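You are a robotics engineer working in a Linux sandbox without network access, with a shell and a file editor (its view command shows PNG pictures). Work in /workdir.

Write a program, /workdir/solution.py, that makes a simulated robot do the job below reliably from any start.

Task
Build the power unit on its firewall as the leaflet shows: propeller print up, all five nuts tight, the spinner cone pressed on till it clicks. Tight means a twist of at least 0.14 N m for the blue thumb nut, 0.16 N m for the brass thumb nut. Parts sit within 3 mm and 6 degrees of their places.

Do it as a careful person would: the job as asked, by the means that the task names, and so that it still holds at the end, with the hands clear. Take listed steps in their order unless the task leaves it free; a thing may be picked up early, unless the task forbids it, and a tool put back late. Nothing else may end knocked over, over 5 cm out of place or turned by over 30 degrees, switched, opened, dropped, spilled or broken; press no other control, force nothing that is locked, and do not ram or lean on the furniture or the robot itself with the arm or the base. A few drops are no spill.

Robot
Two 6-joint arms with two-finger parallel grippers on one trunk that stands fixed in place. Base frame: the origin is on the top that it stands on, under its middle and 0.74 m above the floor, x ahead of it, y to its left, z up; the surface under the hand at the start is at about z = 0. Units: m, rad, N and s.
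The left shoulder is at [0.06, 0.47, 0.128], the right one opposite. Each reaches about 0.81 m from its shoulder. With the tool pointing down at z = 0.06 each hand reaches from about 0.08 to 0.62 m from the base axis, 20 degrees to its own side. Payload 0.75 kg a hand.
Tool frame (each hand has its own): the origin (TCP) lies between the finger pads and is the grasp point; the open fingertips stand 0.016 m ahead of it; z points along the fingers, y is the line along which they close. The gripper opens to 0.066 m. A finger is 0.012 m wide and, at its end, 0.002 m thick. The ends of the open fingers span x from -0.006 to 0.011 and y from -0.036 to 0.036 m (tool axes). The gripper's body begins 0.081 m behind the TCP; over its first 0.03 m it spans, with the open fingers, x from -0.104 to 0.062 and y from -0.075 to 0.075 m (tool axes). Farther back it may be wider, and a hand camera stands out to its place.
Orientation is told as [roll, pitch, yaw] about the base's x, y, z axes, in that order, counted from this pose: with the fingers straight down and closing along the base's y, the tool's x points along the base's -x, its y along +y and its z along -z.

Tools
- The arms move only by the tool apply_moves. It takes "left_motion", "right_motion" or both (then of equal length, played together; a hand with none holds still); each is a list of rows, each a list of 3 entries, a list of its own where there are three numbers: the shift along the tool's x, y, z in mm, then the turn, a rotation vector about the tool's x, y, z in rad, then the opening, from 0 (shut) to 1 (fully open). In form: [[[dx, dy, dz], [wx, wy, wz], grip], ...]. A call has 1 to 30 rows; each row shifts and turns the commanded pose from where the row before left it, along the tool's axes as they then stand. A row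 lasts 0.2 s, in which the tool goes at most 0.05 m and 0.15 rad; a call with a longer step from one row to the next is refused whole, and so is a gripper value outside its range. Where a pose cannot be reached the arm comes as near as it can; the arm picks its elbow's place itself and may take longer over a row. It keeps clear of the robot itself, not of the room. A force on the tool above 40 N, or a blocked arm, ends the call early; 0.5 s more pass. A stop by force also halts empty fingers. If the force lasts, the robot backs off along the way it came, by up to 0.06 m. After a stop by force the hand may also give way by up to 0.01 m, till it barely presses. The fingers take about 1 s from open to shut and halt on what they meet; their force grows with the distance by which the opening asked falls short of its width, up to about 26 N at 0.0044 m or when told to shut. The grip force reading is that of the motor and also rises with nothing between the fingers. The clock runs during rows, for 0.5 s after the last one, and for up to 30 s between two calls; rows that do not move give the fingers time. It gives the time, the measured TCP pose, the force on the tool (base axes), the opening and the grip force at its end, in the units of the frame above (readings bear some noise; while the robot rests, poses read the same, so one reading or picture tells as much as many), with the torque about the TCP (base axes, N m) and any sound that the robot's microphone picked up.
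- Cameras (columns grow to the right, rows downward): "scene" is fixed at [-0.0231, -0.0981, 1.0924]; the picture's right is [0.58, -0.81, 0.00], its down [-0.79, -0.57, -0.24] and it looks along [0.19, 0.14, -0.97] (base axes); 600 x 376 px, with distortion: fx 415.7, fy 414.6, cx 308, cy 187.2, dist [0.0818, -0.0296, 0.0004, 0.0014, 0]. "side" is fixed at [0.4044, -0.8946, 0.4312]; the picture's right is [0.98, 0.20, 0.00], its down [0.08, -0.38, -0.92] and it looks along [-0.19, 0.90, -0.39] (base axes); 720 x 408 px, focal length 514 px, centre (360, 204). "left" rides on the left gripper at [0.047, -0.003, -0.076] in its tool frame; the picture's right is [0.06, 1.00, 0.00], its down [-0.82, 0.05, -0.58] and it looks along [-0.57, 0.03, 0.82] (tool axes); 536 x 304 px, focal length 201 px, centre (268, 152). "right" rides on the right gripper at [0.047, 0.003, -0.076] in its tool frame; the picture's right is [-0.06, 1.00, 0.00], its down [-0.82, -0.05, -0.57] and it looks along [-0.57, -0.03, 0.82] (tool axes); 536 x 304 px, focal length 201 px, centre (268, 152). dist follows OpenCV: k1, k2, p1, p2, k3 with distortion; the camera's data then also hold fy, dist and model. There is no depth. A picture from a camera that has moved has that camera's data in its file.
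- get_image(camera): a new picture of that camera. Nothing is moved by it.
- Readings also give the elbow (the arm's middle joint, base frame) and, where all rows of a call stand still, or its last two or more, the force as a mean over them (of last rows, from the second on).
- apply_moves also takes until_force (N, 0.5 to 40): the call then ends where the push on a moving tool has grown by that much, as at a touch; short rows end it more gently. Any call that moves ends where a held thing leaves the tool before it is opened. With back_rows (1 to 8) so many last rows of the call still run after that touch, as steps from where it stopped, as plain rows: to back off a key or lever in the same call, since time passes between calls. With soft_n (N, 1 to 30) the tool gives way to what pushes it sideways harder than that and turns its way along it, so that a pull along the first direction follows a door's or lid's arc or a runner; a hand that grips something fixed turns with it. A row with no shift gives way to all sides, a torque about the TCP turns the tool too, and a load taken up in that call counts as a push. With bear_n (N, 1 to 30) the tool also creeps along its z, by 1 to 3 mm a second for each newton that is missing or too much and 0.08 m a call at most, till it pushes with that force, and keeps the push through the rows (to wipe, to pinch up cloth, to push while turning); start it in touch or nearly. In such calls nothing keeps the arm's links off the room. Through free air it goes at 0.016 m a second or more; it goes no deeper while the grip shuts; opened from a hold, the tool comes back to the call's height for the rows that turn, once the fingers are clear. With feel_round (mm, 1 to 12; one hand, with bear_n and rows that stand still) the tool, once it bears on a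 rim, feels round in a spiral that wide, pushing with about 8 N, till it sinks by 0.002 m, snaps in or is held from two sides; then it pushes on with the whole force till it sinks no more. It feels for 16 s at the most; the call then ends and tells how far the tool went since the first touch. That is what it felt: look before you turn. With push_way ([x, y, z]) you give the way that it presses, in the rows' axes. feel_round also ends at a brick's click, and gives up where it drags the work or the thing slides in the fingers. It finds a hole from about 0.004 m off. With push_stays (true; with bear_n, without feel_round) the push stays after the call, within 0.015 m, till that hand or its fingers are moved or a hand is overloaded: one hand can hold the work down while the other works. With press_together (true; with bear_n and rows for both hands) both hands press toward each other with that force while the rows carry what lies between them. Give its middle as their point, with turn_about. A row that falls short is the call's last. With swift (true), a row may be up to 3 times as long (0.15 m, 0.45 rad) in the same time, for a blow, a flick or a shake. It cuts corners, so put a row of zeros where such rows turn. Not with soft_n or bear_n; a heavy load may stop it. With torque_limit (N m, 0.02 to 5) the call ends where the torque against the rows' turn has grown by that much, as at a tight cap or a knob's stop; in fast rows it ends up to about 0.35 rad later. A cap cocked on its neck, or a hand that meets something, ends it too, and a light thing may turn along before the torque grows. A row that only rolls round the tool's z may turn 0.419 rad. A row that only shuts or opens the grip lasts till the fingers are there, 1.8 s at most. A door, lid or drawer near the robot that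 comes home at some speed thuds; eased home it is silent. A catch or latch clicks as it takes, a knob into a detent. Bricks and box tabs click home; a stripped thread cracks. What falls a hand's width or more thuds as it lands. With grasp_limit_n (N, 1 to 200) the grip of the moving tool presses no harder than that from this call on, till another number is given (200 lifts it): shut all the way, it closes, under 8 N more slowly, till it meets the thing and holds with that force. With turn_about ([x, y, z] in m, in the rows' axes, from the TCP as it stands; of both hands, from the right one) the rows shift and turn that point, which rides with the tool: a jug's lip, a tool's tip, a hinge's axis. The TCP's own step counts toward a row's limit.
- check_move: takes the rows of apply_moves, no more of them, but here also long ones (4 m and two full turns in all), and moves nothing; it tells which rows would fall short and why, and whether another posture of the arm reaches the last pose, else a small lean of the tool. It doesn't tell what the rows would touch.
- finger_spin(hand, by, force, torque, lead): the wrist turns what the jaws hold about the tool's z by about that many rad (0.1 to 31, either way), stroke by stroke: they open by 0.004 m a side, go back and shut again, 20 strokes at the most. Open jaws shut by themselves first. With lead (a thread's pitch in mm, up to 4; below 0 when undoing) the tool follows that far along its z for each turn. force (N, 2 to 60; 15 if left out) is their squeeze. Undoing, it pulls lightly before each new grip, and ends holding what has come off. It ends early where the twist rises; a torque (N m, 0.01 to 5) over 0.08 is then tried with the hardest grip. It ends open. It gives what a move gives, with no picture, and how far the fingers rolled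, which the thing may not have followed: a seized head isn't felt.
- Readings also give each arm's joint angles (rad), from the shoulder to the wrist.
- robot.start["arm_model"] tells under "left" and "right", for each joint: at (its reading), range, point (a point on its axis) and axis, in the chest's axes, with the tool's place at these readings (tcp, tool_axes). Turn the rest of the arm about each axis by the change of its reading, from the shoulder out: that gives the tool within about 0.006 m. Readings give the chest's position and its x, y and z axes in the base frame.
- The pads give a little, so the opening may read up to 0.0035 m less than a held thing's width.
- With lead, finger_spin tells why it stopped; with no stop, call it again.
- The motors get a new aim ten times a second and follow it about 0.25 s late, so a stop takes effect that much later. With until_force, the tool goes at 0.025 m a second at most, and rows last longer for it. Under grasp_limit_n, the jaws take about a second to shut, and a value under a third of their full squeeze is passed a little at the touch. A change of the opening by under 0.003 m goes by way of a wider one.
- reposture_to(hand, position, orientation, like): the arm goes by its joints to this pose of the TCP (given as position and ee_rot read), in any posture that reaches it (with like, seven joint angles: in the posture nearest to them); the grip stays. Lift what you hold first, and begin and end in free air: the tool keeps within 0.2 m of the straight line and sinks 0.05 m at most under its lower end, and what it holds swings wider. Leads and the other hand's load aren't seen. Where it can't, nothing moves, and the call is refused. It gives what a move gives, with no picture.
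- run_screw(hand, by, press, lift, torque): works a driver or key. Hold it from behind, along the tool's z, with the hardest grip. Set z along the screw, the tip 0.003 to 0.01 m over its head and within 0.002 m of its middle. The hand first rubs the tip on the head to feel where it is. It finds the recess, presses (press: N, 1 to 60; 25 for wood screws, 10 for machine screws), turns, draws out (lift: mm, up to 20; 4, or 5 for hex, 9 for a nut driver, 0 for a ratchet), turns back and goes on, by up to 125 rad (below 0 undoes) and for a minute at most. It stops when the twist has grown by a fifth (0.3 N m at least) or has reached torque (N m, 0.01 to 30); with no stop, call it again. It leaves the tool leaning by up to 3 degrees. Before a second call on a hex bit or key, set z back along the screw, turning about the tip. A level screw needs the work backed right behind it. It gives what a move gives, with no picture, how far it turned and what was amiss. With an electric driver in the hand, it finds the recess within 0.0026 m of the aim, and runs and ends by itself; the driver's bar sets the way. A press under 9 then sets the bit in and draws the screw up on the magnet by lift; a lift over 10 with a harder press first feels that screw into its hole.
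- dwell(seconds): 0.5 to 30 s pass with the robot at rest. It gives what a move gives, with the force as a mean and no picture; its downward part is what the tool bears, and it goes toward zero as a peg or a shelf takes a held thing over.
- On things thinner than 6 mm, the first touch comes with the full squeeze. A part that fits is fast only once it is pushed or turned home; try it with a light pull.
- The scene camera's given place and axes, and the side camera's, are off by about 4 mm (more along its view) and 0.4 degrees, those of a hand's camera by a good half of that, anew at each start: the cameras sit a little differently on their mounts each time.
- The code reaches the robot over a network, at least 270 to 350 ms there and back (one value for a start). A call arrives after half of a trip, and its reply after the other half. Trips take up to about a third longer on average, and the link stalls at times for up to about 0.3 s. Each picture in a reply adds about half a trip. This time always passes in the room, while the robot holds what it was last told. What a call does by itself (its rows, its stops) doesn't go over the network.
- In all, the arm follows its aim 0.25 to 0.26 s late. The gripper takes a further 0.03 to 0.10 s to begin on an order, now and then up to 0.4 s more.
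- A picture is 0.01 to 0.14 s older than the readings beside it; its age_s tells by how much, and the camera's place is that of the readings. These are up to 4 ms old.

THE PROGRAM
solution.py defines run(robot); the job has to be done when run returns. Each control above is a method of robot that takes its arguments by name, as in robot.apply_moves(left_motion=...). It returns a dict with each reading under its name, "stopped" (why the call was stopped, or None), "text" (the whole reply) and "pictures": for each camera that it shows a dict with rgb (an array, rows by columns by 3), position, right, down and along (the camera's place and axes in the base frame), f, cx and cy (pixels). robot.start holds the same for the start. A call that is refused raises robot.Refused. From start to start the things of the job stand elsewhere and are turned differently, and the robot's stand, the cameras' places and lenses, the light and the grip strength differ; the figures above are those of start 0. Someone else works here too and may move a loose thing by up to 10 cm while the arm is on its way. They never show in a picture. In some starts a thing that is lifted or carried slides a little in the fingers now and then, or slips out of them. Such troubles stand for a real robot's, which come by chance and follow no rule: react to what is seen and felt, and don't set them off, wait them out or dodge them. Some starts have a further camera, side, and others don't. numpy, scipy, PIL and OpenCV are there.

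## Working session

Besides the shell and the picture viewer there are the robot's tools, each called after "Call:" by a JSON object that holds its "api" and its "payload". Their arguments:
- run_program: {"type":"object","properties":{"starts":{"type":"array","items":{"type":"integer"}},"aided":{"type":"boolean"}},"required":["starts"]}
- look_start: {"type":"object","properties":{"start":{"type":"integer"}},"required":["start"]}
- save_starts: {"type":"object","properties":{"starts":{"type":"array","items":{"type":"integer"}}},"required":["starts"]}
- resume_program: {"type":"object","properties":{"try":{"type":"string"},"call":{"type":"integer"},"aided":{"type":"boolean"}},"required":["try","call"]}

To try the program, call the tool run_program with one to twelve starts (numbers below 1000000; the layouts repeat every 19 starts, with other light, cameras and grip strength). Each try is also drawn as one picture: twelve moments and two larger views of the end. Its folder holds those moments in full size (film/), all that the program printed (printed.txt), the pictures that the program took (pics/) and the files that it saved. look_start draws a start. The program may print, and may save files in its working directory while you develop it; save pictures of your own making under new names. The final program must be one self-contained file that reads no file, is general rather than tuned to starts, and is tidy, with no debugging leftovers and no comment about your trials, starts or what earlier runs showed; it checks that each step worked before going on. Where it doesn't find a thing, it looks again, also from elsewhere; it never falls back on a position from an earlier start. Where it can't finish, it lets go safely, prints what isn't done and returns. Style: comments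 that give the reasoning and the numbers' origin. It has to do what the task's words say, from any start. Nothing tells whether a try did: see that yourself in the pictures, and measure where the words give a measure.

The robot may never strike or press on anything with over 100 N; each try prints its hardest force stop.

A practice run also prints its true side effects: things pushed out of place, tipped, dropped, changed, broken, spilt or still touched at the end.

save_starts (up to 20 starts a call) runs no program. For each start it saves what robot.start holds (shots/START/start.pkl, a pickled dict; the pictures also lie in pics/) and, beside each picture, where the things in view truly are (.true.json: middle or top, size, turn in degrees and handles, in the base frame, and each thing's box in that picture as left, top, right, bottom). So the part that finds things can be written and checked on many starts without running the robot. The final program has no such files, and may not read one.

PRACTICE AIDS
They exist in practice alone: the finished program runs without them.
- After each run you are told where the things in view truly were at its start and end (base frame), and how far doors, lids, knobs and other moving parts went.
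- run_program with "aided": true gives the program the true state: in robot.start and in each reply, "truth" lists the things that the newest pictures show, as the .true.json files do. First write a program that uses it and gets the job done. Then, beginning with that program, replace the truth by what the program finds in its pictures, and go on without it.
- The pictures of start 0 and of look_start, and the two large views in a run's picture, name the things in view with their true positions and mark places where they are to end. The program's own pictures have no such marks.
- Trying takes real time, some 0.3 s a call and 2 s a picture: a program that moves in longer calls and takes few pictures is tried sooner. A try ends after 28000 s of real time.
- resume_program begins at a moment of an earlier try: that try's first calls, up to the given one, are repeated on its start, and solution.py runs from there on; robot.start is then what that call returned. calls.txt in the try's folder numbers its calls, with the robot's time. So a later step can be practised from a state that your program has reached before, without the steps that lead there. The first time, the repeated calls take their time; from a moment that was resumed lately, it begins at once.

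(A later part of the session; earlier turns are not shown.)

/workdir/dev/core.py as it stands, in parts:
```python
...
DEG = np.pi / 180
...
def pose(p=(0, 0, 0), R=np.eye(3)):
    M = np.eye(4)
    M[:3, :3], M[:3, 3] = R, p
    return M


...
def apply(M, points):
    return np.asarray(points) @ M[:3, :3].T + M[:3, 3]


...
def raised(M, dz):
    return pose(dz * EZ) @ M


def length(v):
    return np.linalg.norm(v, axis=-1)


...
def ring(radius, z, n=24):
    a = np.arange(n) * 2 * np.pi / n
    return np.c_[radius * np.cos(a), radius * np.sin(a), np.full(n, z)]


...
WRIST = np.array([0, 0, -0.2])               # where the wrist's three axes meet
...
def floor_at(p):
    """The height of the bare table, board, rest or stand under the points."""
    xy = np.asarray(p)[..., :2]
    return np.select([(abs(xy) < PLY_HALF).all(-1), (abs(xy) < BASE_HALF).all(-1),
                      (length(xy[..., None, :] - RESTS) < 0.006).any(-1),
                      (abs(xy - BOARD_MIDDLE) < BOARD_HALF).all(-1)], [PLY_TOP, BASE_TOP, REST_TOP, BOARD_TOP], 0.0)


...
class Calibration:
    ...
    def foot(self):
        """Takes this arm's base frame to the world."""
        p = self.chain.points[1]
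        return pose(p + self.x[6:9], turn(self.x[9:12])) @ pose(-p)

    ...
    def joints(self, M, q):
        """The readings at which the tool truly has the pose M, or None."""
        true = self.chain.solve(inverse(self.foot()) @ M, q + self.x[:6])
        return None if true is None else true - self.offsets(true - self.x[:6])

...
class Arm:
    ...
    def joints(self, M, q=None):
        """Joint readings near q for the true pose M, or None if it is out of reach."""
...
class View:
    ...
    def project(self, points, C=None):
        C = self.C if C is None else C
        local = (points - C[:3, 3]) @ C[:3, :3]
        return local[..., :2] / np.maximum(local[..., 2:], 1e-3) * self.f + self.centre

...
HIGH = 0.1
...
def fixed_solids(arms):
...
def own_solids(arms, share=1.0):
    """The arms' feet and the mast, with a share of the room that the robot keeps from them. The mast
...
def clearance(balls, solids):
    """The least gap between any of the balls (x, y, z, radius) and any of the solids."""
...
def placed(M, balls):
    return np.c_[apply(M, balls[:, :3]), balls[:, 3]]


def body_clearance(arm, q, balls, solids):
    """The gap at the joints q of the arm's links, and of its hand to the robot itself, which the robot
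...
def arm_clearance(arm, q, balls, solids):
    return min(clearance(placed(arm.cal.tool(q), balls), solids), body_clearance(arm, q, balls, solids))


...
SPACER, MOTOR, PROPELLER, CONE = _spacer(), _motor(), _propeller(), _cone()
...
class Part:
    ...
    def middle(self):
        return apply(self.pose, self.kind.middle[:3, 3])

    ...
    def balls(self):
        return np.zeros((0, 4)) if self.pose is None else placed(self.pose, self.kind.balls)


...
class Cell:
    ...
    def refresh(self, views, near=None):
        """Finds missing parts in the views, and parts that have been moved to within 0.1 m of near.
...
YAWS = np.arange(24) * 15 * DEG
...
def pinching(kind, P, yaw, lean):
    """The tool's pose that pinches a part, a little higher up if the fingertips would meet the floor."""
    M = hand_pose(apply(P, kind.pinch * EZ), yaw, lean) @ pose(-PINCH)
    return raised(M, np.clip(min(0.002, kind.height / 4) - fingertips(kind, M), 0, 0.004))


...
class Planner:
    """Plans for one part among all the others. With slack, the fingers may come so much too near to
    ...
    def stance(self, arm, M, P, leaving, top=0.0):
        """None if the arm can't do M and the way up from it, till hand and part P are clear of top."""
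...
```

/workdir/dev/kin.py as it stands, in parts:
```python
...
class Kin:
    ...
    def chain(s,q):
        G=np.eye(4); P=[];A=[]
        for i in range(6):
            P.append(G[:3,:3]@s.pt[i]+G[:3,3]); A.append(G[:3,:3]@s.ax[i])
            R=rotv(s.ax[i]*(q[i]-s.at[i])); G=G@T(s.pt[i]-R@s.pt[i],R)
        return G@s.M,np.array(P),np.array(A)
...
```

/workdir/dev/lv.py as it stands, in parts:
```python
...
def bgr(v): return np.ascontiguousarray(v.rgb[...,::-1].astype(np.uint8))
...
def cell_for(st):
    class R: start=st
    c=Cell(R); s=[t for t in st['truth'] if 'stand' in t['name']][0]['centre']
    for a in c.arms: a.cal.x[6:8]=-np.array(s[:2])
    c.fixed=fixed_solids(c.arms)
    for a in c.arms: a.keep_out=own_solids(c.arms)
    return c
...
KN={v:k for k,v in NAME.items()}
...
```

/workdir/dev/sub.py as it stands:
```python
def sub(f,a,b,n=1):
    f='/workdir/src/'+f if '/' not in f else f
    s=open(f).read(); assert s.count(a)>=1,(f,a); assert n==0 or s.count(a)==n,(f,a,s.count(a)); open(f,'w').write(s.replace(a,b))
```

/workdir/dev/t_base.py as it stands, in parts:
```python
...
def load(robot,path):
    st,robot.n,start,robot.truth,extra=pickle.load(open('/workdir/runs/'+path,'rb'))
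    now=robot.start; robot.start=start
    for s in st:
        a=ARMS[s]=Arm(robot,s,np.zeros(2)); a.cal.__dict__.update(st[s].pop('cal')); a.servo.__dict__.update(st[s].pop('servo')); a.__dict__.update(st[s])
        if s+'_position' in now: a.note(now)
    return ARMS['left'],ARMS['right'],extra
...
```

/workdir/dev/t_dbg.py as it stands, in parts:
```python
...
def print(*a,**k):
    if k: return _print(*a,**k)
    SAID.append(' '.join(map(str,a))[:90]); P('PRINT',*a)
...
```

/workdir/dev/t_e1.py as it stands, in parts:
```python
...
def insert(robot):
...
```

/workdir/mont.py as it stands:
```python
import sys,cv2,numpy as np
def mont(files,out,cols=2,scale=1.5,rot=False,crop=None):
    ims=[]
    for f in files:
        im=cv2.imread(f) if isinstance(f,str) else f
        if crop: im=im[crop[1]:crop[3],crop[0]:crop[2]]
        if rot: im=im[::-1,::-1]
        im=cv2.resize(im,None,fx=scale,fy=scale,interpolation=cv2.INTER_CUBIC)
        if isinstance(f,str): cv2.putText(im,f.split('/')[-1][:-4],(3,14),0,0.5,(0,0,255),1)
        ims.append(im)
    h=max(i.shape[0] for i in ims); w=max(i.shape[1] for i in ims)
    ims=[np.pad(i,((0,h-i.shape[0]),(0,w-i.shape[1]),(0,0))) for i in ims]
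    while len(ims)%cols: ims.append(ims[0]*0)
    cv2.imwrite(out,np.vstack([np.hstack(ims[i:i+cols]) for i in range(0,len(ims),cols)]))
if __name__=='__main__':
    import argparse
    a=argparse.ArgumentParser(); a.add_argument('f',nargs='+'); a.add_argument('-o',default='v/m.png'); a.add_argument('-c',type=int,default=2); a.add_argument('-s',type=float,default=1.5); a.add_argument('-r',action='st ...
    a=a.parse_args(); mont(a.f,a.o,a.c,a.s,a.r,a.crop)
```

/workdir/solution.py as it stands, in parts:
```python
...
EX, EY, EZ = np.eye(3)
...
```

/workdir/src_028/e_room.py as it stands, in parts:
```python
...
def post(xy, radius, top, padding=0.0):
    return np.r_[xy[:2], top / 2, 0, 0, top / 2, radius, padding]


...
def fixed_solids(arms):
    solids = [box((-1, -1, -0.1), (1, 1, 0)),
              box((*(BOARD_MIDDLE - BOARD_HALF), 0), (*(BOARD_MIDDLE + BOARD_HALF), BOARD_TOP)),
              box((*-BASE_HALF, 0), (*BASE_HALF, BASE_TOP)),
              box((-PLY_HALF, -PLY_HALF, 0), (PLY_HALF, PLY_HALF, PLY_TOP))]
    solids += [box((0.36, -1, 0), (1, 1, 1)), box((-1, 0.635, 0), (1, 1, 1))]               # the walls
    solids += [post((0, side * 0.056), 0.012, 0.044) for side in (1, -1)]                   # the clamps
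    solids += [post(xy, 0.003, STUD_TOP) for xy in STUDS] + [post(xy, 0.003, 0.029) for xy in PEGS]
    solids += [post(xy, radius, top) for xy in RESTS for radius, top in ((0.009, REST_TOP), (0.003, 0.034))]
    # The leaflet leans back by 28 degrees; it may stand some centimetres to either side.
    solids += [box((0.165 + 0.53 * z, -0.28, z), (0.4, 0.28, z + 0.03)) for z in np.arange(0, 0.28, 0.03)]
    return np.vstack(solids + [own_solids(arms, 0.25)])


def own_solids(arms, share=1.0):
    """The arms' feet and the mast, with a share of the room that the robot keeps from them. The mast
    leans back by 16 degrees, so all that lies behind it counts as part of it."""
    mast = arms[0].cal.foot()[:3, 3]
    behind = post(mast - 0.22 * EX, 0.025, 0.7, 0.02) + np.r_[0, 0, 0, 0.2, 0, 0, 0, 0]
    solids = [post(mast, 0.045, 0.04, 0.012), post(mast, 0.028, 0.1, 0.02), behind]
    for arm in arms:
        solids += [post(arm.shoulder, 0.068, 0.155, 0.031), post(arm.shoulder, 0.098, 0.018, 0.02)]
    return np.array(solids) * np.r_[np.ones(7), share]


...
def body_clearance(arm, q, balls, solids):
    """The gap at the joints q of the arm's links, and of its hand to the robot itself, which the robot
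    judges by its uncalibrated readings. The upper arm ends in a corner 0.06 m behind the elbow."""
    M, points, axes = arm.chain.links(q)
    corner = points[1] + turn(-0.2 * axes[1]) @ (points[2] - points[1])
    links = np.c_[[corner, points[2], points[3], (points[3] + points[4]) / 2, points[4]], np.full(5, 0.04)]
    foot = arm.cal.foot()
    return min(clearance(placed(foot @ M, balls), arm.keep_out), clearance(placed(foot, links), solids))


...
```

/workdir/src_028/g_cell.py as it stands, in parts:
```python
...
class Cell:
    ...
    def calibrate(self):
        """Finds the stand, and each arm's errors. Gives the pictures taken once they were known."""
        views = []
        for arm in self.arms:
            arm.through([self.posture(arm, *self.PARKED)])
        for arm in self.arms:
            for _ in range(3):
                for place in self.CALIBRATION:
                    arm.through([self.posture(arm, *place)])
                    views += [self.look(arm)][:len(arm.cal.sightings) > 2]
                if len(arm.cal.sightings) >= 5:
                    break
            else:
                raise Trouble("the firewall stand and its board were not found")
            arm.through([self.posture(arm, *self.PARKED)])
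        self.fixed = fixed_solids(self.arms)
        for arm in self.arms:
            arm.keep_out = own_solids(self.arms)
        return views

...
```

View /workdir/v/u1.png

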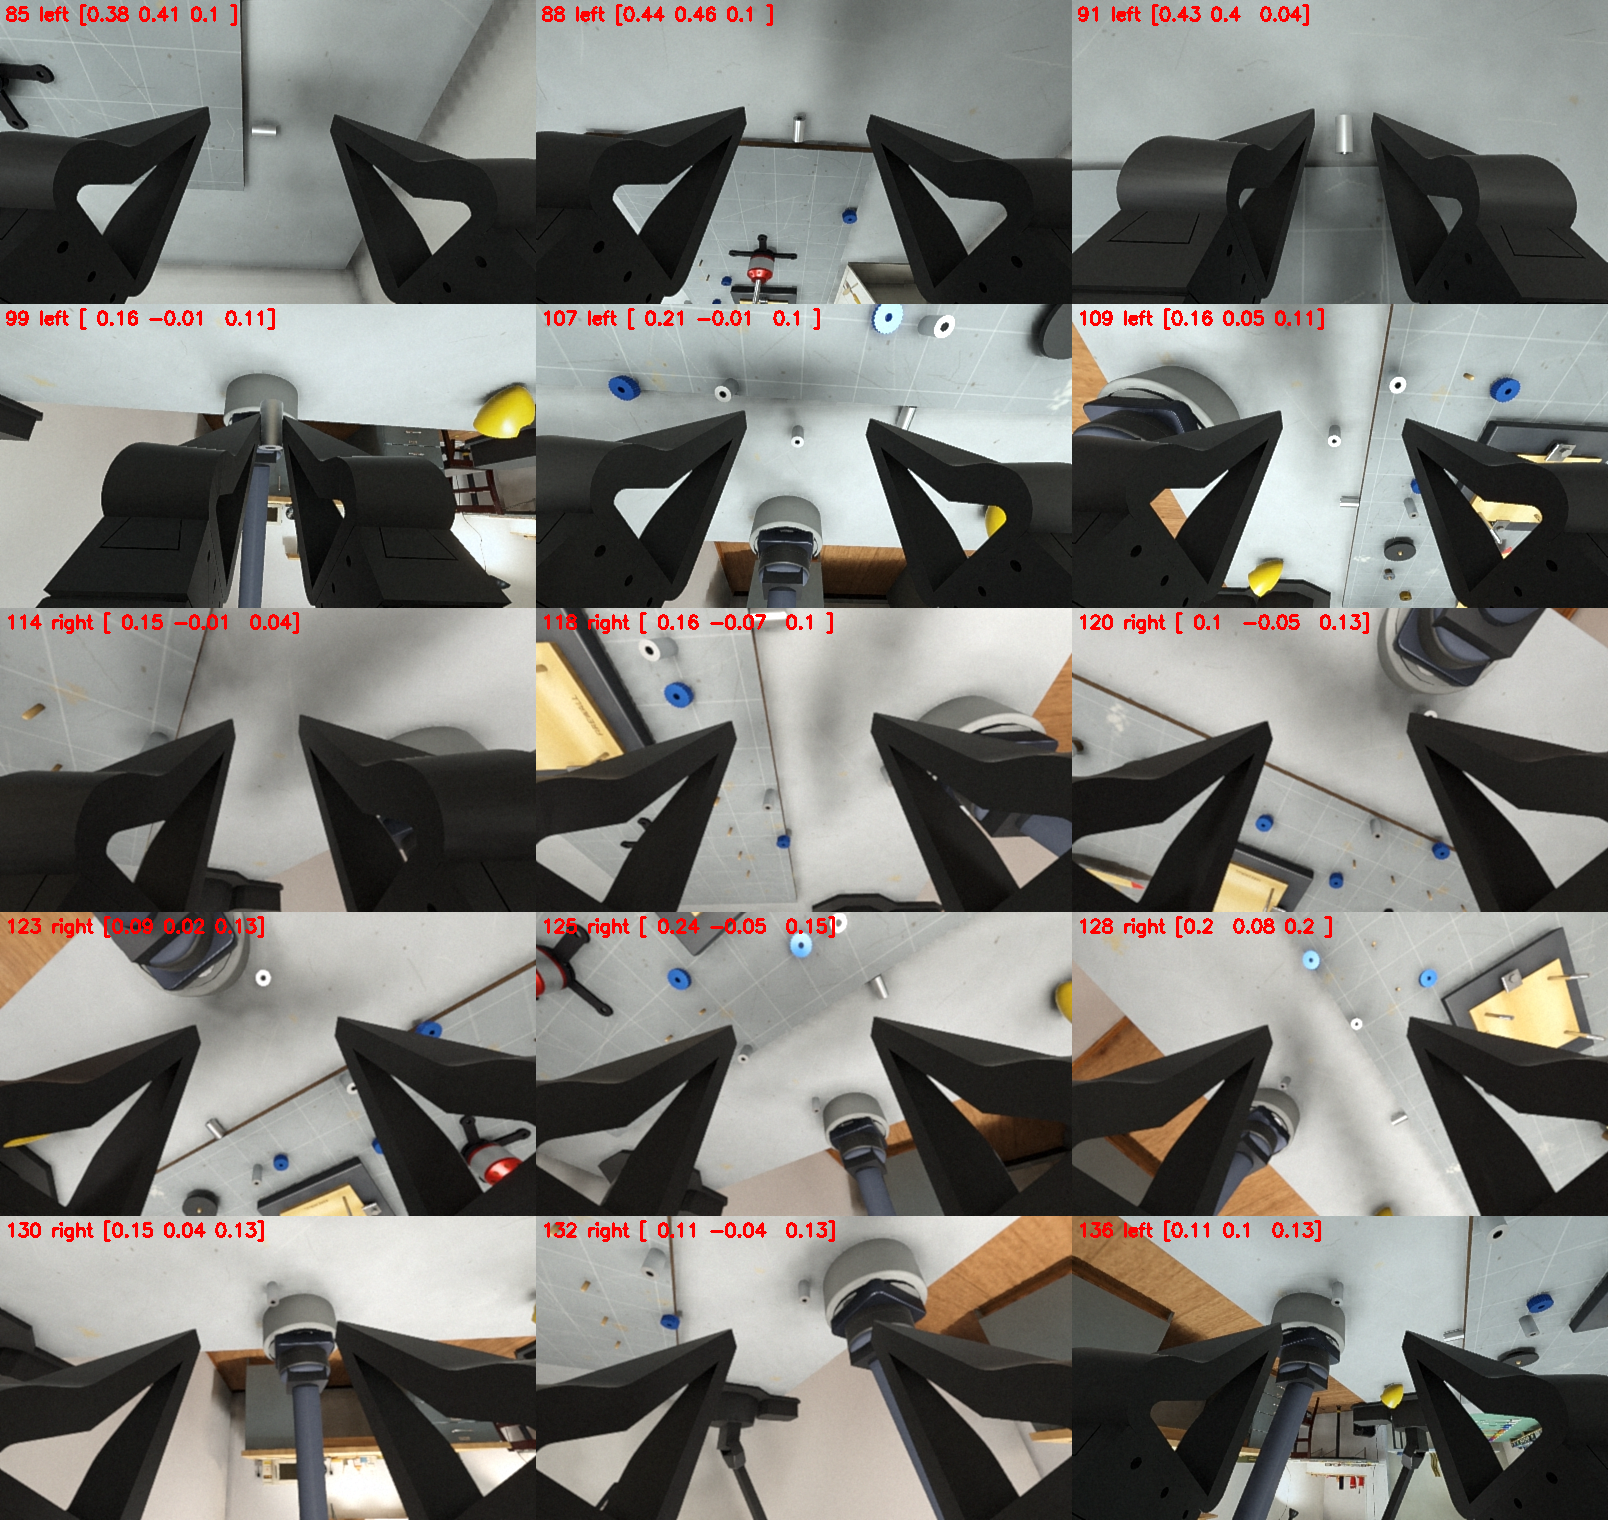

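```bash
cd /workdir && sed -n 120,426p src/c_arm.py; cat src/a_geom.py | sed -n 1,101p
```

```text
        J[:3, 12:15], J[3:, 15:18] = C[:3, :3], C[:3, :3]
        J[:, 18:] = J[:, 1:3] * self.levers(q)
        return C, J

    def predict(self, q):
        C, J = self.camera(q)
        return C, J @ self.cov @ J.T + self.UNEXPLAINED

    def add(self, q, C, information, slope):
        """Takes in one picture: the curvature and slope of its misfit at the camera pose C."""
        soften = np.linalg.inv(np.eye(6) + information @ self.UNEXPLAINED)
        self.sightings.append((q, C, soften @ information, soften @ slope))
        for _ in range(3 if len(self.sightings) < 8 else 1):
            H, g = np.diag(self.SPREAD ** -2), (self.x - self.prior) / self.SPREAD ** 2
            for q, C, information, slope in self.sightings[:20] + self.sightings[20:][-20:]:
                predicted, J = self.camera(q)
                error = difference(predicted, C)
                weight = 1 / (1 + error @ information @ error / 60) if len(self.sightings) > 4 else 1
                H += weight * J.T @ information @ J
                g += weight * J.T @ (information @ error + slope)
            self.x, self.cov = self.x - np.linalg.solve(H, g), np.linalg.inv(H)


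# The force reading shows a push from outside in full, but only about this share of the joints' friction.
SHOWN = 0.35


class Servo:
    """Keeps track of the robot's commanded pose, which it never tells, and of the joints' friction.

    Each joint is a spring behind dry friction: it stands still while its command leads it by less
    than a certain band, and trails at the band's edge once it moves. A Kalman filter estimates the
    command (shift, turn), the 7 mrad steps in which its orientation takes effect, the share by which
    the shoulder's and the elbow's friction exceed their usual value, and the load at the wrist.
    """
    SPRING = np.array([200.0, 85, 160, 100, 55, 15])              # N m / rad
    DRAG = np.array([1.0, 6.4, 7, 0.6, 3.5, 1.5]) * 1e-3          # rad, half the band
    DRAG_PER_METRE = 0.027                                        # the shoulder's grows with its lever
    TORQUE_NOISE = np.array([1.3, 3.5, 2.5, 0.6, 1.3, 2]) * 1e-3  # rad, of a lead reckoned from the torque
    DRAG_NOISE = np.array([0.7, 2, 1.5, 0.7, 1, 1.5]) * 1e-3

    def __init__(self, cal, q):
        self.cal, self.chain = cal, cal.chain
        self.x = np.r_[np.zeros(11), 1.1]         # the robot's own gravity model is about 1.1 N short
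        self.cov = np.diag(np.r_[np.zeros(9), 0.15, 0.15, 0.3] ** 2)
        self.reset(q, 0.006)

    def _doubt(self, which, spread):
        self.cov[which, :], self.cov[:, which] = 0, 0
        self.cov[which, which] = np.diag(spread) ** 2

    def reset(self, q, spread):
        """After a stop or one of the robot's own routines the command is about the measured pose."""
        self.command, self.x[6:9] = self.chain.forward(q), 0
        self._doubt(slice(0, 9), np.repeat([spread, 2.5 * spread, 0.0023], 3))

    def add_load(self, newtons):
        self.x[11] += newtons
        self.cov[11, 11] += (0.15 * newtons) ** 2

    def aim(self, q):
        """The joints' commands, for an arm near q."""
        aim = self.chain.solve(nudged(self.command, np.r_[0, 0, 0, self.x[6:9]]), q)
        return q if aim is None else aim

    def band(self, q):
        """The middle and the half width of each joint's band, and the middle's change per newton."""
        levers = np.r_[0, self.cal.levers(q), 0, 0, 0]
        usual = self.DRAG + np.r_[0, self.DRAG_PER_METRE * levers[1], 0, 0, 0, 0]
        half = usual * (1 + np.r_[0, self.x[9:11], 0, 0, 0])
        return -self.x[11] * levers / self.SPRING, half, -levers / self.SPRING

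    def commanded(self, B):
        """Rows are relative, so an error in the command's turn grows into a shift along the way."""
        step = difference(B, self.command)
        F = np.eye(12)
        F[:3, 3:6] = np.cross(np.eye(3), step[:3]).T
        self.cov = F @ self.cov @ F.T + np.diag(np.r_[[0.1 * MM] * 3, [2e-4] * 3, 0, 0, 0, 0.01, 0.01, 0.02] ** 2)
        if length(step[3:]) > 1e-6:
            self.x[6:9] = 0
            self._doubt(slice(6, 9), [0.0023] * 3)
        self.command = B

    def observe(self, q, force, torque, moved):
        """Learns from the motors' torque, and from the lag of joints that have just moved freely.
        The force reading stems from the first three joints (as a force at the wrist), the torque
        reading from the other three."""
        _, points, axes = self.chain.links(q)
        by_torque = -np.r_[(axes[:3] * np.cross(points[4] - points[:3], force)).sum(1), axes[3:] @ torque] / self.SPRING
        lead, (middle, half, per_newton) = self.aim(q) - q, self.band(q)
        K = np.linalg.pinv(self.chain.jacobian(q + lead)[1], 1e-3)
        H = np.c_[K, K[:, 3:], np.zeros((6, 3))]
        G = H.copy()
        G[1, 9], G[2, 10], G[:, 11] = -moved[1] * half[1], -moved[2] * half[2], -per_newton
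        used = np.r_[np.ones(6), moved] != 0
        H, error = np.vstack([H, G])[used], np.r_[by_torque - lead, middle + moved * half - lead][used]
        noise = np.r_[self.TORQUE_NOISE, self.DRAG_NOISE][used] ** 2
        noise *= np.maximum(1, error ** 2 / (np.diag(H @ self.cov @ H.T) + noise) / 6)    # distrust outliers
        gain = self.cov @ H.T @ np.linalg.inv(H @ self.cov @ H.T + np.diag(noise))
        self.x += gain @ error
        self.cov -= gain @ H @ self.cov
        self.command, self.x[:6] = nudged(self.command, self.x[:6]), 0


class Arm:
    """One arm with its gripper and camera. All poses taken and given are true world poses."""

    def __init__(self, robot, side, stand):
        self.robot, self.side = robot, side
        self.chain = Chain(robot.start, side)
        mount = inverse(read_pose(robot.start, side)) @ camera_pose(robot.start["pictures"][side])
        self.cal = Calibration(self.chain, mount, stand)
        self.span = length(np.diff(self.chain.points[[1, 2, 4]], axis=0)).sum()
        self.grip, self.heard = 1.0, ""
        self.keep_out = np.zeros((0, 8))          # the robot's own solids
        self.note(robot.start)
        self.servo = Servo(self.cal, self.q)

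    def note(self, reply):
        """Takes in a reply's readings. The pose reads finer than the joint angles do."""
        q = np.array(reply[self.side + "_joint angles"])[Chain.MOVING]
        fine = self.chain.solve(read_pose(reply, self.side), q)
        self.q = q if fine is None or abs(fine - q).max() > 0.03 else fine
        self.opening, self.reply = reply[self.side + "_opening"], reply
        self.force = np.array(reply.get(self.side + "_mean force", reply[self.side + "_force"]))
        self.torque = np.array(reply[self.side + "_torque"])
        self.heard += str(reply.get("heard", ""))

    @property
    def tool(self):
        return self.cal.tool(self.q)

    @property
    def rolled(self):
        """The last joint's angle, counted about the tool's z."""
        return self.q[5] * np.sign(self.chain.axes[5] @ self.chain.tool[:3, 2])

    @property
    def twist(self):
        """The torque with which the hand turns something clockwise."""
        return -self.torque @ read_pose(self.reply, self.side)[:3, 2]

    @property
    def shoulder(self):
        return apply(self.cal.foot(), self.chain.points[1])

    def joints(self, M, q=None):
        """Joint readings near q for the true pose M, or None if it is out of reach."""
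        if not 0.17 < length(apply(M, WRIST) - self.shoulder) < self.span:
            return None
        if q is None:
            out, sign = bearing(apply(M, WRIST) - self.shoulder), self.chain.axes[0, 2]
            q = np.array([sign * out, 0.2, 1.5, 0, 1.4, wrap(yaw_of(M) - out) * -sign])
        q = self.cal.joints(M, q)
        return q if q is not None and self.steady(q) else None

    def steady(self, q):
        """The elbow is straight at 0.2 rad and the wrist at 0; the arm is unsteady near either."""
        in_range = (q > self.chain.low + 0.04).all() and (q < self.chain.high - 0.04).all()
        return in_range and q[2] > 0.34 and q[4] > 0.3 and abs(q[3]) < 1.7

    def send(self, commands, moved=None, **options):
        """Plays commanded poses, a row each or more where a step is too long for one. moved(q) tells
        which way each joint is known to have run freely. A stop is trouble, unless one of the
        robot's options may have asked for it: then the result is False."""
        rows, A = [], self.servo.command
        for B in commands:
            shift, spin = B[:3, 3] - A[:3, 3], turn_of(A[:3, :3].T @ B[:3, :3])
            rolls = length(shift) + length(spin[:2]) < 1e-8
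            n = int(max(length(shift) / 0.049, length(spin) / (0.415 if rolls else 0.148))) + 1
            for i in range(n):
                row = np.r_[shift @ A[:3, :3] @ turn(spin * i / n) / MM, spin] / n
                rows.append([row[:3].round(5).tolist(), row[3:].round(8).tolist(), self.grip])
            A = B
        for i in range(0, len(rows), 30):
            try:
                self.note(self.robot.apply_moves(**{self.side + "_motion": rows[i:i + 30]}, **options))
                stopped = self.reply["stopped"] or "out of reach" in self.reply["text"] and "out of reach"
            except self.robot.Refused as refusal:
                stopped = str(refusal)
            if stopped and "meet the robot" in self.reply["text"]:
                self.keep_out[:, 7] += 0.004      # so that the next plan keeps farther off
            if "bear_n" in options:
                self.servo.reset(self.q, 0.006)
                self.servo.observe(self.q, SHOWN * self.force, SHOWN * self.torque, np.zeros(6))
                return not stopped
            if stopped:
                self.servo.reset(self.q, 0.003)
                if not options:
                    raise Trouble(f"{self.side} arm: {stopped}")
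                return False
        self.servo.commanded(A)
        if moved:
            self.servo.observe(self.q, self.force, self.torque, moved(self.q))
        return True

    def follow(self, path):
        """Runs along joint angles, one for each row, leading every moving joint by its friction."""
        start, at, lead, commands = self.q, self.q.copy(), self.servo.aim(self.q) - self.q, []
        way = np.zeros(6)
        for q in path:
            middle, half, _ = self.servo.band(q)
            moving = abs(q - at) > 0.0007
            way, at = np.where(moving, np.sign(q - at), way), np.where(moving, q, at)
            lead = np.where(moving, middle + way * half, np.clip(lead, middle - half, middle + half))
            commands.append(self.chain.forward(q + np.where(way == 0, (lead + middle) / 2, lead)))
        tail = np.array([start] + list(path))[-5:]
        way *= (tail[-1] - tail[0]) * way > 0.004
        self.send(commands + commands[-1:], lambda q: way * ((q - start) * way > 0.003))

    def through(self, knots, speed=1.0):
        """Runs through the joint angles in knots, as fast as rows may go, and eases into the last."""
        knots = np.array([self.q] + list(knots))
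        fine = np.concatenate([np.linspace(a, b, 6)[:-1] for a, b in zip(knots, knots[1:])] + [knots[-1:]])
        poses = [self.chain.forward(q) for q in fine]
        legs = [difference(B, A) for A, B in zip(poses, poses[1:])]
        ends = np.cumsum([0] + [max(length(d[:3]) / 0.042, length(d[3:]) / 0.135, 1e-6) for d in legs])
        left, stations, step = ends[-1], [], 0.05
        while left > 1e-9:
            stations.insert(0, left)
            left -= min(step, speed, max(left / 2, 0.25))
            step *= 2.2
        self.follow(np.array([np.interp(stations or [0], ends, joint) for joint in fine.T]).T)

    def straight(self, M, q):
        """Joint angles along the straight line from the pose at q to M, or None if it can't be done."""
        A, knots = self.cal.tool(q), []
        step = difference(M, A)
        for t in np.linspace(0, 1, int(length(step[:3]) / 0.025) + 2)[1:]:
            q = self.joints(nudged(A, t * step), q)
            if q is None:
                return None
            knots.append(q)
        return knots

    def line(self, M, speed=1.0):
        knots = self.straight(M, self.q)
        if knots is None:
            raise NoWay(f"the {self.side} arm can't follow a straight line")
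        self.through(knots, speed)

    def glide(self, point, target, step=0.004, free=True):
        """Brings a point of the tool frame to a place close by. The commanded orientation stays, so
        that its coarse steps don't upset the joints; the shift is found with the friction model."""
        T, J = self.chain.jacobian(self.q + self.cal.offsets(self.q))
        foot = self.cal.foot()
        moves = J[:3] + np.cross(J[3:].T, T[:3, :3] @ point).T
        want = apply(inverse(foot), target) - apply(T, point)
        aim, (middle, half, _) = self.servo.aim(self.q), self.servo.band(self.q)
        K = np.linalg.pinv(self.chain.jacobian(aim)[1], 1e-3)[:, :3]
        shift, start = np.zeros(3), self.q
        for _ in range(80):
            lead = aim + K @ shift - start - middle
            dq = np.clip(0, lead - half, lead + half)
            shift += 0.7 * (want - moves @ dq)
        n = int(length(want) / step) + 1
        commands = [pose(shift * min(i + 1, n) / n) @ self.servo.command for i in range(n + 1)]
        self.send(commands, (lambda q: np.sign(dq) * ((q - start) * np.sign(dq) > 0.003)) if free else None)

    def within(self, point, target, sideways, upward):
        off = apply(self.tool, point) - target
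        return length(off[:2]) < sideways and abs(off[2]) < upward

    def settle(self, point, target, sideways, upward):
        """Glides till the point is at the target, within these distances; four times at the most."""
        for _ in range(4):
            if not self.within(point, target, sideways, upward):
                self.glide(point, target)

    def bear(self, newtons, way, **options):
        """Sinks straight down, about so far at most, till the hand pushes with this force."""
        down = -self.cal.foot()[2, :3] @ self.servo.command[:3, :3]
        rows = min(int(max(way, 0) / 0.003) + 5, 30)      # it sinks at 0.016 m/s through free air
        return self.send([self.servo.command] * rows, bear_n=newtons, push_way=down.round(4).tolist(), **options)

    def set_grip(self, width):
        """Opens the fingers to a width (0 shuts them) and waits for them; the arm stays."""
        self.grip = float(min(width / OPEN, 1))
        self.send([self.servo.command])

    def roll(self, angle, step=0.41, **options):
        """Turns the last joint alone; a positive angle is clockwise seen from behind the hand."""
        rows = int(abs(angle) / step) + 1
        commands = [self.servo.command @ pose(R=turn(angle * (i + 1) / rows * EZ)) for i in range(rows)]
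        return self.send(commands, **options)

    def rest(self):
        """Commands the middle of every joint's band, so that the arm creeps nowhere."""
        start = self.q
        self.send([self.chain.forward(start + self.servo.band(start)[0])],
                  lambda q: np.sign(q - start) * (abs(q - start) > 0.004))

    def rest_at(self, point, target, sideways, upward):
        """Settles and rests. A stretched arm may shift by some millimetres as it rests, and then does both anew."""
        for _ in range(4):
            self.settle(point, target, sideways, upward)
            self.rest()
            if self.within(point, target, sideways + 0.0008, upward + 0.0012):
                return
        self.settle(point, target, sideways, upward)


def yaw_of(M):
    """A tool pose's yaw, once its fingers are swung back to straight down."""
    return bearing(turn(swing(M[:3, 2], -EZ)) @ -M[:3, 0])


"""Builds the power unit on its firewall, in the leaflet's order: four spacers, the motor, four blue
nuts, the backplate, the propeller, the washer, the brass nut and the spinner cone.

The arms' readings are millimetres and degrees off, which is more than the parts' play. So all is
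measured with the hand cameras against the board's ruling and the firewall, and each picture also
refines a model of the arm. A part is looked at just before it is taken, measured again in the fingers,
felt on to its pin and then looked at there. One that lies on its side or out of reach is first set
upright on a free spot. Nuts are turned till the wrist reads their twist; the cone is pressed till it
is heard to click. A step that fails is tried again from a fresh look.
"""
from collections import namedtuple
from dataclasses import dataclass, replace
from functools import cached_property

import cv2
import numpy as np

# ------------------------------------------------------------------------------------------------
# Geometry. Poses are 4 x 4 matrices. "World" is the stand's frame at the start: the origin lies on the
# table under the middle of the firewall, with the axes along the board's edges (about the base's).
# ------------------------------------------------------------------------------------------------
MM = 1e-3
DEG = np.pi / 180
EX, EY, EZ = np.eye(3)
DOWN = np.diag([-1.0, 1.0, -1.0])      # the tool's axes with the fingers straight down, yaw 0


def turn(v):
    return cv2.Rodrigues(np.asarray(v, float))[0]


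def turn_of(R):
    """The rotation vector of R; exact for tiny angles too, which OpenCV rounds to zero."""
    s = np.array([R[2, 1] - R[1, 2], R[0, 2] - R[2, 0], R[1, 0] - R[0, 1]]) / 2
    return s if s @ s < 1e-6 and np.trace(R) > 0 else cv2.Rodrigues(R)[0].ravel()


def pose(p=(0, 0, 0), R=np.eye(3)):
    M = np.eye(4)
    M[:3, :3], M[:3, 3] = R, p
    return M


def inverse(M):
    return pose(-M[:3, :3].T @ M[:3, 3], M[:3, :3].T)


def apply(M, points):
    return np.asarray(points) @ M[:3, :3].T + M[:3, 3]


def nudged(M, x):
    """M shifted by x[:3] and turned about its own origin by x[3:], both in world axes."""
    return pose(M[:3, 3] + x[:3], turn(x[3:]) @ M[:3, :3])


def difference(A, B):
    """The x for which nudged(B, x) is A."""
    return np.r_[A[:3, 3] - B[:3, 3], turn_of(A[:3, :3] @ B[:3, :3].T)]


def raised(M, dz):
    return pose(dz * EZ) @ M


def length(v):
    return np.linalg.norm(v, axis=-1)


def unit(v):
    return v / (length(v)[..., None] + 1e-12)


def wrap(a, period=2 * np.pi):
    return (a + period / 2) % period - period / 2


def bearing(v):
    return np.arctan2(v[1], v[0])


def heading(a):
    return np.array([np.cos(a), np.sin(a), 0.0])


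def swing(a, b):
    """The shortest rotation vector that takes the direction a to b."""
    c = np.cross(a, b)
    return unit(c) * np.arctan2(length(c), np.dot(a, b))


def hand_pose(p, yaw, lean=0.0):
    """A tool pose whose camera faces along yaw; lean > 0 points the fingers that way too."""
    return pose(p, turn(yaw * EZ) @ turn(-lean * EY) @ DOWN)


def ring(radius, z, n=24):
    a = np.arange(n) * 2 * np.pi / n
    return np.c_[radius * np.cos(a), radius * np.sin(a), np.full(n, z)]
```

```bash
cd /workdir && cat > dev/u11.py <<'E'
from lv import *
import json,collections
st,V,X=pickle.load(open('/workdir/v/u252.pkl','rb'))
st['truth']=json.load(open('/workdir/shots/252/pics/000_scene.true.json'))['things']
c=cell_for(st)
for a,x in zip(c.arms,X): a.cal.x=x
c.fixed=fixed_solids(c.arms)
for a in c.arms: a.keep_out=own_solids(c.arms)
c.refresh(V[2:28])
part=max((p for p in c.parts if p.kind is SPACER),key=lambda p:p.middle[1]); part.pose=pose([0.063-0.377,0.034+0.06,0])
pickle.dump((st,X,[p.pose for p in c.parts]),open('/workdir/v/u252b.pkl','wb'))
pl=Planner(c,part); kind=SPACER; P=part.pose
print('mast',c.arms[0].cal.foot()[:3,3])
for arm in c.arms:
    print(arm.side)
    for lean in np.arange(-45,61,7.5):
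        row=''
        for yaw in YAWS:
            M=pinching(kind,P,yaw,lean*DEG); balls=placed(M,pl.balls[0])
            if not 0.17 < length(apply(M, WRIST) - arm.shoulder) < arm.span: row+='r'; continue
            if clearance(balls,pl.solids)<-0.001: row+='s'; continue
            lowest = min((balls[:, 2] - balls[:, 3]).min(), apply(P, kind.points)[:, 2].min()); rise=max(HIGH-lowest,0.02)
            q=arm.joints(M)
            if q is None: row+='q'; continue
            high=arm.joints(raised(M,rise),q)
            if high is None: row+='h'; continue
            if min(clearance(balls + [0, 0, dz, 0], pl.solids) for dz in (0.008, 0.03))<-0.0005: row+='u'; continue
            if body_clearance(arm,q,pl.balls[0],pl.solids)<-0.0005: row+='b'; continue
            if arm_clearance(arm,high,pl.balls[0],pl.solids)<-0.0005: row+='B'; continue
            row+='+'
        print('%6.1f'%lean,row)
E
cd dev && timeout 550 python3 u11.py
```

```text
Traceback (most recent call last):
  File "/workdir/dev/u11.py", line 10, in <module>
    part=max((p for p in c.parts if p.kind is SPACER),key=lambda p:p.middle[1]); part.pose=pose([0.063-0.377,0.034+0.06,0])
  File "/workdir/dev/u11.py", line 10, in <lambda>
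    part=max((p for p in c.parts if p.kind is SPACER),key=lambda p:p.middle[1]); part.pose=pose([0.063-0.377,0.034+0.06,0])
                                                                   ^^^^^^^^
  File "/workdir/dev/core.py", line 1109, in middle
    return apply(self.pose, self.kind.middle[:3, 3])
  File "/workdir/dev/core.py", line 49, in apply
    return np.asarray(points) @ M[:3, :3].T + M[:3, 3]
                                ~^^^^^^^^
TypeError: 'NoneType' object is not subscriptable
```

```bash
cd /workdir && python3 - <<'E'
s=open('dev/u11.py').read()
s=s.replace("c.refresh(V[2:28])","for p,(n,P) in zip(c.parts,pickle.load(open('/workdir/v/lay5.pkl','rb'))[1]): p.pose=P")
open('dev/u11.py','w').write(s)
E
cd dev && timeout 550 python3 u11.py
```

```text
mast [-0.36  0.06  0.  ]
left
 -45.0 ssssssssssssssssssssssss
 -37.5 ssssssssssssssssssssssss
 -30.0 ssssssssssssssssssssssss
 -22.5 ssssssssssssssssssssssss
 -15.0 ssssssssssssssssssssssss
  -7.5 ssssssssssssssssssssssss
   0.0 ssssssssssssssssssssssss
   7.5 ssssssssssssssssssssssss
  15.0 ssssssssssssssssssssssss
  22.5 ssssssssssssssssssssssss
  30.0 ssssssssssssssssssssssss
  37.5 ssssssssssssssssssssssss
  45.0 ssssssssssssssssssssssss
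  52.5 ssssssrsssssssssssssssss
  60.0 ssssrrrrrsssssssssssssss
right
 -45.0 sssrrrrrrrssssssssssssss
 -37.5 sssrrrrrrrssssssssssssss
 -30.0 sssssrrrssssssssssssssss
 -22.5 ssssssssssssssssssssssss
 -15.0 ssssssssssssssssssssssss
  -7.5 ssssssssssssssssssssssss
   0.0 ssssssssssssssssssssssss
   7.5 ssssssssssssssssssssssss
  15.0 ssssssssssssssssssssssss
  22.5 ssssssssssssssssssssssss
  30.0 sssssssssssssssssrrrssss
  37.5 ssssssssssssssssrrrrrsss
  45.0 sssssssssssssssrrrrrrrss
  52.5 ssssssssssssssrrrrrrrrss
  60.0 ssssssssssssssrrrrrrrrrs
```

```bash
cd /workdir && cat > dev/u12.py <<'E'
from lv import *
import json
np.set_printoptions(precision=4)
st,V,X=pickle.load(open('/workdir/v/u252.pkl','rb'))
st['truth']=json.load(open('/workdir/shots/252/pics/000_scene.true.json'))['things']
c=cell_for(st)
for a,x in zip(c.arms,X):
    a.cal.x=x; print(a.side,'foot',a.cal.foot()[:3,3]+[0.377,-0.06,0],'shoulder',a.shoulder+[0.377,-0.06,0],a.chain.points[1],'x',x[:12])
D={v.n:v for v in V}
ims=[]
for n in (123,130,132,136):
    v=D[n]; im=cv2.resize(bgr(v),None,fx=1.5,fy=1.5)
    for col,m in (((0,255,0),np.array([-0.377,0.06,0])),((0,0,255),c.arms[0].cal.foot()[:3,3])):
        for r,z in ((0.045,0),(0.045,0.04),(0.028,0.1)):
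            for p in v.project(m+ring(r,z,40))*1.5+0.25: cv2.circle(im,tuple(int(round(t)) for t in p),1,col,-1)
    ims.append(im)
cv2.imwrite('/workdir/v/u1.png',np.vstack([np.hstack(ims[:2]),np.hstack(ims[2:])]))
E
cd dev && timeout 550 python3 u12.py; grep -l "meet the robot" ../runs/*/out.txt | head -20; grep -h "meet the robot" ../runs/*/out.txt | cut -c1-330 | head -12
```

```text
left foot [0.0208 0.0026 0.0021] shoulder [0.0632 0.4754 0.1268] [0.06   0.47   0.1281] x [-0.0004  0.0004  0.0007  0.1154  0.0114  0.0006 -0.3738  0.0654 -0.0013 -0.0078 -0.0069  0.0354]
right foot [-0.0015 -0.0005 -0.001 ] shoulder [ 0.058  -0.4706  0.1271] [ 0.06   -0.47    0.1281] x [-0.     -0.0026  0.0018  0.003  -0.0156 -0.0515 -0.379   0.0594 -0.001  -0.0003  0.0012 -0.0013]
../runs/011_start8/out.txt
../runs/015_start80/out.txt
../runs/020_start134/out.txt
STOP None nd out of reach, approached as far as the arm can: row 4 (row 4: the arm would meet the robot's body; short by 0.007 m and 0.105 rad)
STOP None and out of reach, approached as far as the arm can: row 3 (row 3: the arm would meet the robot's body; short by 0.002 m and 0.07 rad)
STOP None nd out of reach, approached as far as the arm can: row 4 (row 4: the arm would meet the robot's body; short by 0.002 m and 0.087 rad)
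STOP None and out of reach, approached as far as the arm can: row 3 (row 3: the arm would meet the robot's body; short by 0.003 m and 0.07 rad)
232 484 23    >>  left hand out of reach, approached as far as the arm can: row 4 (row 4: the arm would meet the robot's body; short by 0.004 m and 0.0 rad)
242 510 25    >>  left hand out of reach, approached as far as the arm can: row 4 (row 4: the arm would meet the robot's body; short by 0.006 m and 0.0 rad)
254 542 26    >>  left hand out of reach, approached as far as the arm can: row 1 (row 1: the arm would meet the robot's body; short by 0.006 m and 0.0 rad)
264 570 28    >>  left hand out of reach, approached as far as the arm can: row 2 (row 2: the arm would meet the robot's body; short by 0.006 m and 0.0 rad)
274 595 29    >>  left hand out of reach, approached as far as the arm can: row 1 (row 1: the arm would meet the robot's body; short by 0.004 m and 0.0 rad)
291 647 32    >>  left hand out of reach, approached as far as the arm can: row 1 (row 1: the arm would meet the robot's body; short by 0.006 m and 0.0 rad)
132 306 24    >>  left hand out of reach, approached as far as the arm can: row 10 (row 10: the arm would meet the robot's body; short by 0.006 m and 0.105 rad)
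133 307 24    >>  left hand out of reach, approached as far as the arm can: row 1 (row 1: the arm would meet the robot's body; short by 0.011 m and 0.017 rad)
```

View /workdir/v/u1.png

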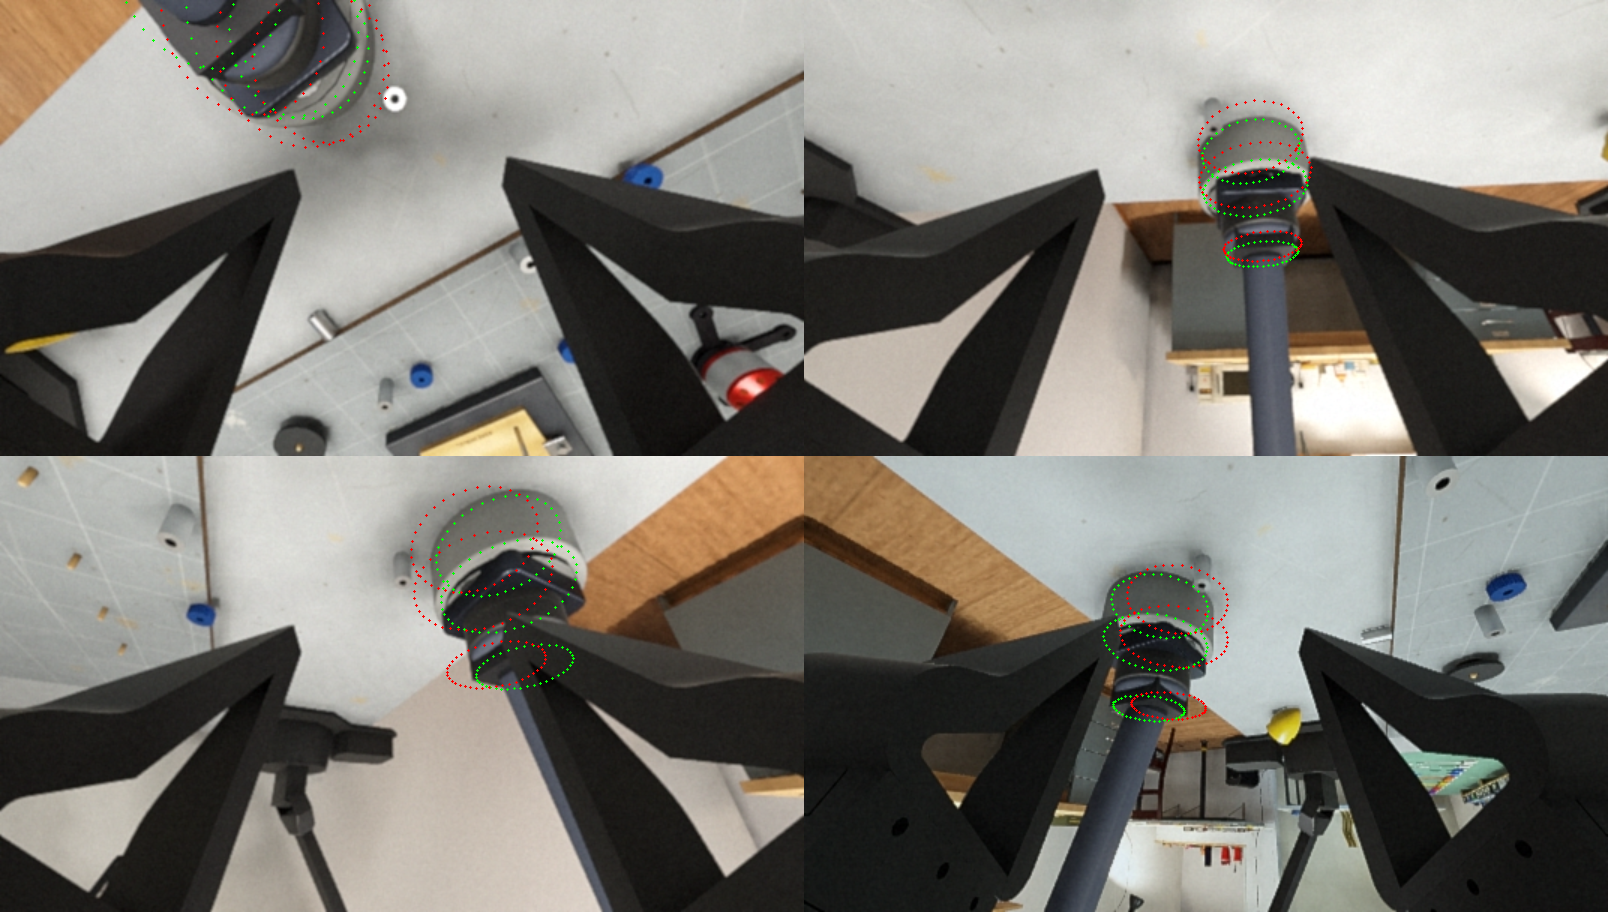

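```bash
cd /workdir && python3 - <<'E'
import sys; sys.path.insert(0,'dev')
from sub import sub
sub('e_room.py','''    return np.vstack(solids + [own_solids(arms, 0.25)])


def own_solids(arms, share=1.0):
    """The arms' feet and the mast, with a share of the room that the robot keeps from them. The mast
    leans back by 16 degrees, so all that lies behind it counts as part of it."""
    mast = arms[0].cal.foot()[:3, 3]
''','''    return np.vstack(solids + [own_solids([arm.shoulder for arm in arms], 0.25)])


def own_solids(shoulders, share=1.0):
    """The arms' feet and the mast 0.06 m behind their middle, with a share of the room that the robot
    keeps from them. The mast leans back by 16 degrees, so all that lies behind it counts as part of it."""
    mast = np.mean(shoulders, axis=0) - 0.06 * EX
''')
sub('e_room.py','''    for arm in arms:
        solids += [post(arm.shoulder, 0.068, 0.155, 0.031), post(arm.shoulder, 0.098, 0.018, 0.02)]''','''    for shoulder in shoulders:
        solids += [post(shoulder, 0.068, 0.155, 0.031), post(shoulder, 0.098, 0.018, 0.02)]''')
sub('e_room.py','''    foot = arm.cal.foot()
    return min(clearance(placed(foot @ M, balls), arm.keep_out), clearance(placed(foot, links), solids))''','''    return min(clearance(placed(M, balls), arm.keep_out), clearance(placed(arm.cal.foot(), links), solids))''')
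sub('g_cell.py','''            arm.keep_out = own_solids(self.arms)''','''            arm.keep_out = own_solids([other.chain.points[1] for other in self.arms])''')
sub('c_arm.py','''# the robot's own solids''','''# the robot's own solids, in the base frame''')
for f in ('dev/lv.py','dev/u11.py'):
    s=open(f).read().replace("own_solids(c.arms)","own_solids([o.chain.points[1] for o in c.arms])"); open(f,'w').write(s)
E
grep -n "keep_out" src/* ; python3 dev/mk.py; awk 'length>120' solution.py; cd dev; timeout 550 python3 u11.py
```

```text
src/c_arm.py:234:        self.keep_out = np.zeros((0, 8))          # the robot's own solids, in the base frame
src/c_arm.py:301:                self.keep_out[:, 7] += 0.004      # so that the next plan keeps farther off
src/e_room.py:78:    return min(clearance(placed(M, balls), arm.keep_out), clearance(placed(arm.cal.foot(), links), solids))
src/g_cell.py:63:            arm.keep_out = own_solids([other.chain.points[1] for other in self.arms])
mast [-0.36  0.06  0.  ]
left
 -45.0 bbssbqqsssssssssssssssbb
 -37.5 bb++bqqsssssssssssssssbb
 -30.0 bbbbbbssssssssssssssssbb
 -22.5 bbbbbbsssssssssssssssssb
 -15.0 bbbbbssssssssssssssssssb
  -7.5 ssssssssssssssssssssssss
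   0.0 ssssssssssssssssssssssss
   7.5 ssssssssssssssssssssssss
  15.0 ssssssssssssssssssssssss
  22.5 ssssssssssssssssssssssss
  30.0 sssssssssssbbbbbbbssssss
  37.5 ssssssssssbbb+++bqssssss
  45.0 ssssssssssbbbbb+bqqsssss
  52.5 ssssssrsshbbbbbbbqqsssss
  60.0 ssssrrrrrsssssssssssssss
right
 -45.0 b+srrrrrrrssssssssssssbb
 -37.5 b++rrrrrrrssssssssssssbb
 -30.0 b++hqrrrssssssssssssssbb
 -22.5 bbbbhhsssssssssssssssssb
 -15.0 bbbbbssssssssssssssssssb
  -7.5 ssssssssssssssssssssssss
   0.0 ssssssssssssssssssssssss
   7.5 ssssssssssssssssssssssss
  15.0 ssssssssssssssssssssssss
  22.5 ssssssssssssssssssssssss
  30.0 sssssssssssbbb+hhrrrssss
  37.5 ssssssssssbb+++qrrrrrsss
  45.0 ssssssssssbb++hrrrrrrrss
  52.5 sssssssssbbb++rrrrrrrrss
  60.0 ssssssssssssssrrrrrrrrrs
```

```bash
cd /workdir && nproc && cat > dev/u13.py <<'E'
import os; os.environ['OMP_NUM_THREADS']='1'; os.environ['OPENBLAS_NUM_THREADS']='1'
from lv import *
import json,multiprocessing as mp
st,X,PS=pickle.load(open('/workdir/v/u252b.pkl','rb'))
c=cell_for(st)
for a,x in zip(c.arms,X): a.cal.x=x
c.fixed=fixed_solids(c.arms)
kind=KN[sys.argv[1]]
part=[p for p in c.parts if p.kind is kind][0]
def cellof(xy):
    P=pose([*xy,floor_at(np.array(xy))]); part.pose=P
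    own=np.vstack([c.fixed[2:]])
    if clearance(placed(P,kind.balls),own)<0.004: return '#'
    if np.ptp(floor_at(np.r_[xy,0]+ring(kind.radius*0.7,0,8)))>0: return ':'
    pl=Planner(c,part); yaws=[0,np.pi] if kind.symmetry==2 else YAWS
    for lean in np.array([0,15,-15,30,-30,37.5,-37.5,45,-45,52.5]):
        for arm in c.arms:
            for yaw in YAWS:
                if pl.stance(arm,pinching(kind,P,yaw,lean*DEG),P,False): return '.' if abs(lean)<20 else 'o'
    return 'X'
xs=np.arange(0.2,-0.44,-0.025); ys=np.arange(0.61,-0.63,-0.0175)
with mp.Pool(int(os.cpu_count())) as pool: R=pool.map(cellof,[(x,y) for x in xs for y in ys],chunksize=8)
for i,x in enumerate(xs): print('%5.2f'%(x+0.377),''.join(R[i*len(ys):(i+1)*len(ys)]))
E
cd dev; time timeout 570 python3 u13.py spacer
```

```text
2
 0.58 oo................o#################################o..................
 0.55 oo.................#################################...................
 0.53 oo..........................ooooooo....................................
 0.50 oo............................ooo...........................:..........
 0.48 oo..........................................................:..........
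 0.45 oo............................###########........##.........:..........
 0.43 oo............................###########...................:..........
 0.40 oo............................###########...................:..........
 0.38 oo............................###########...................:..........
 0.35 oo............................###########...................:..........
 0.33 oo............................###########...................:..........
 0.30 oo............................###########...................:..........
 0.28 oo................#..#..##..#..............##...##..........:..........
 0.25 oo.........................................##...##..........:..........
 0.23 ooo......o..................................................:..........
 0.20 oooo.....o..................................................:..........
 0.18 XXXX#XXoooooooo........................................oXXXXXXo........
 0.15 X########ooooooo.....................................oX########Xo......
 0.13 ##########Xoooooo...................................oX##########Xo.....
 0.10 ###########oooooo..................................oX############X.....
 0.08 ###########Xooooo.............ooo..................o#############Xo....
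 0.05 ###########Xooooo...........oo####oo...............X#############Xo....
 0.03 ###########oooooo..........oX######o...............oX############Xo....
 0.00 ##########Xoooooo..........o#######Xo..............oX############o.....
-0.02 #########Xoooooo..........ooX######oo...............oX#########XX......
-0.05 XXX###XXooooooo...........ooX#####Xoo.................oX#####XXo.......
real	0m30.572s
user	0m59.747s
sys	0m0.067s
```

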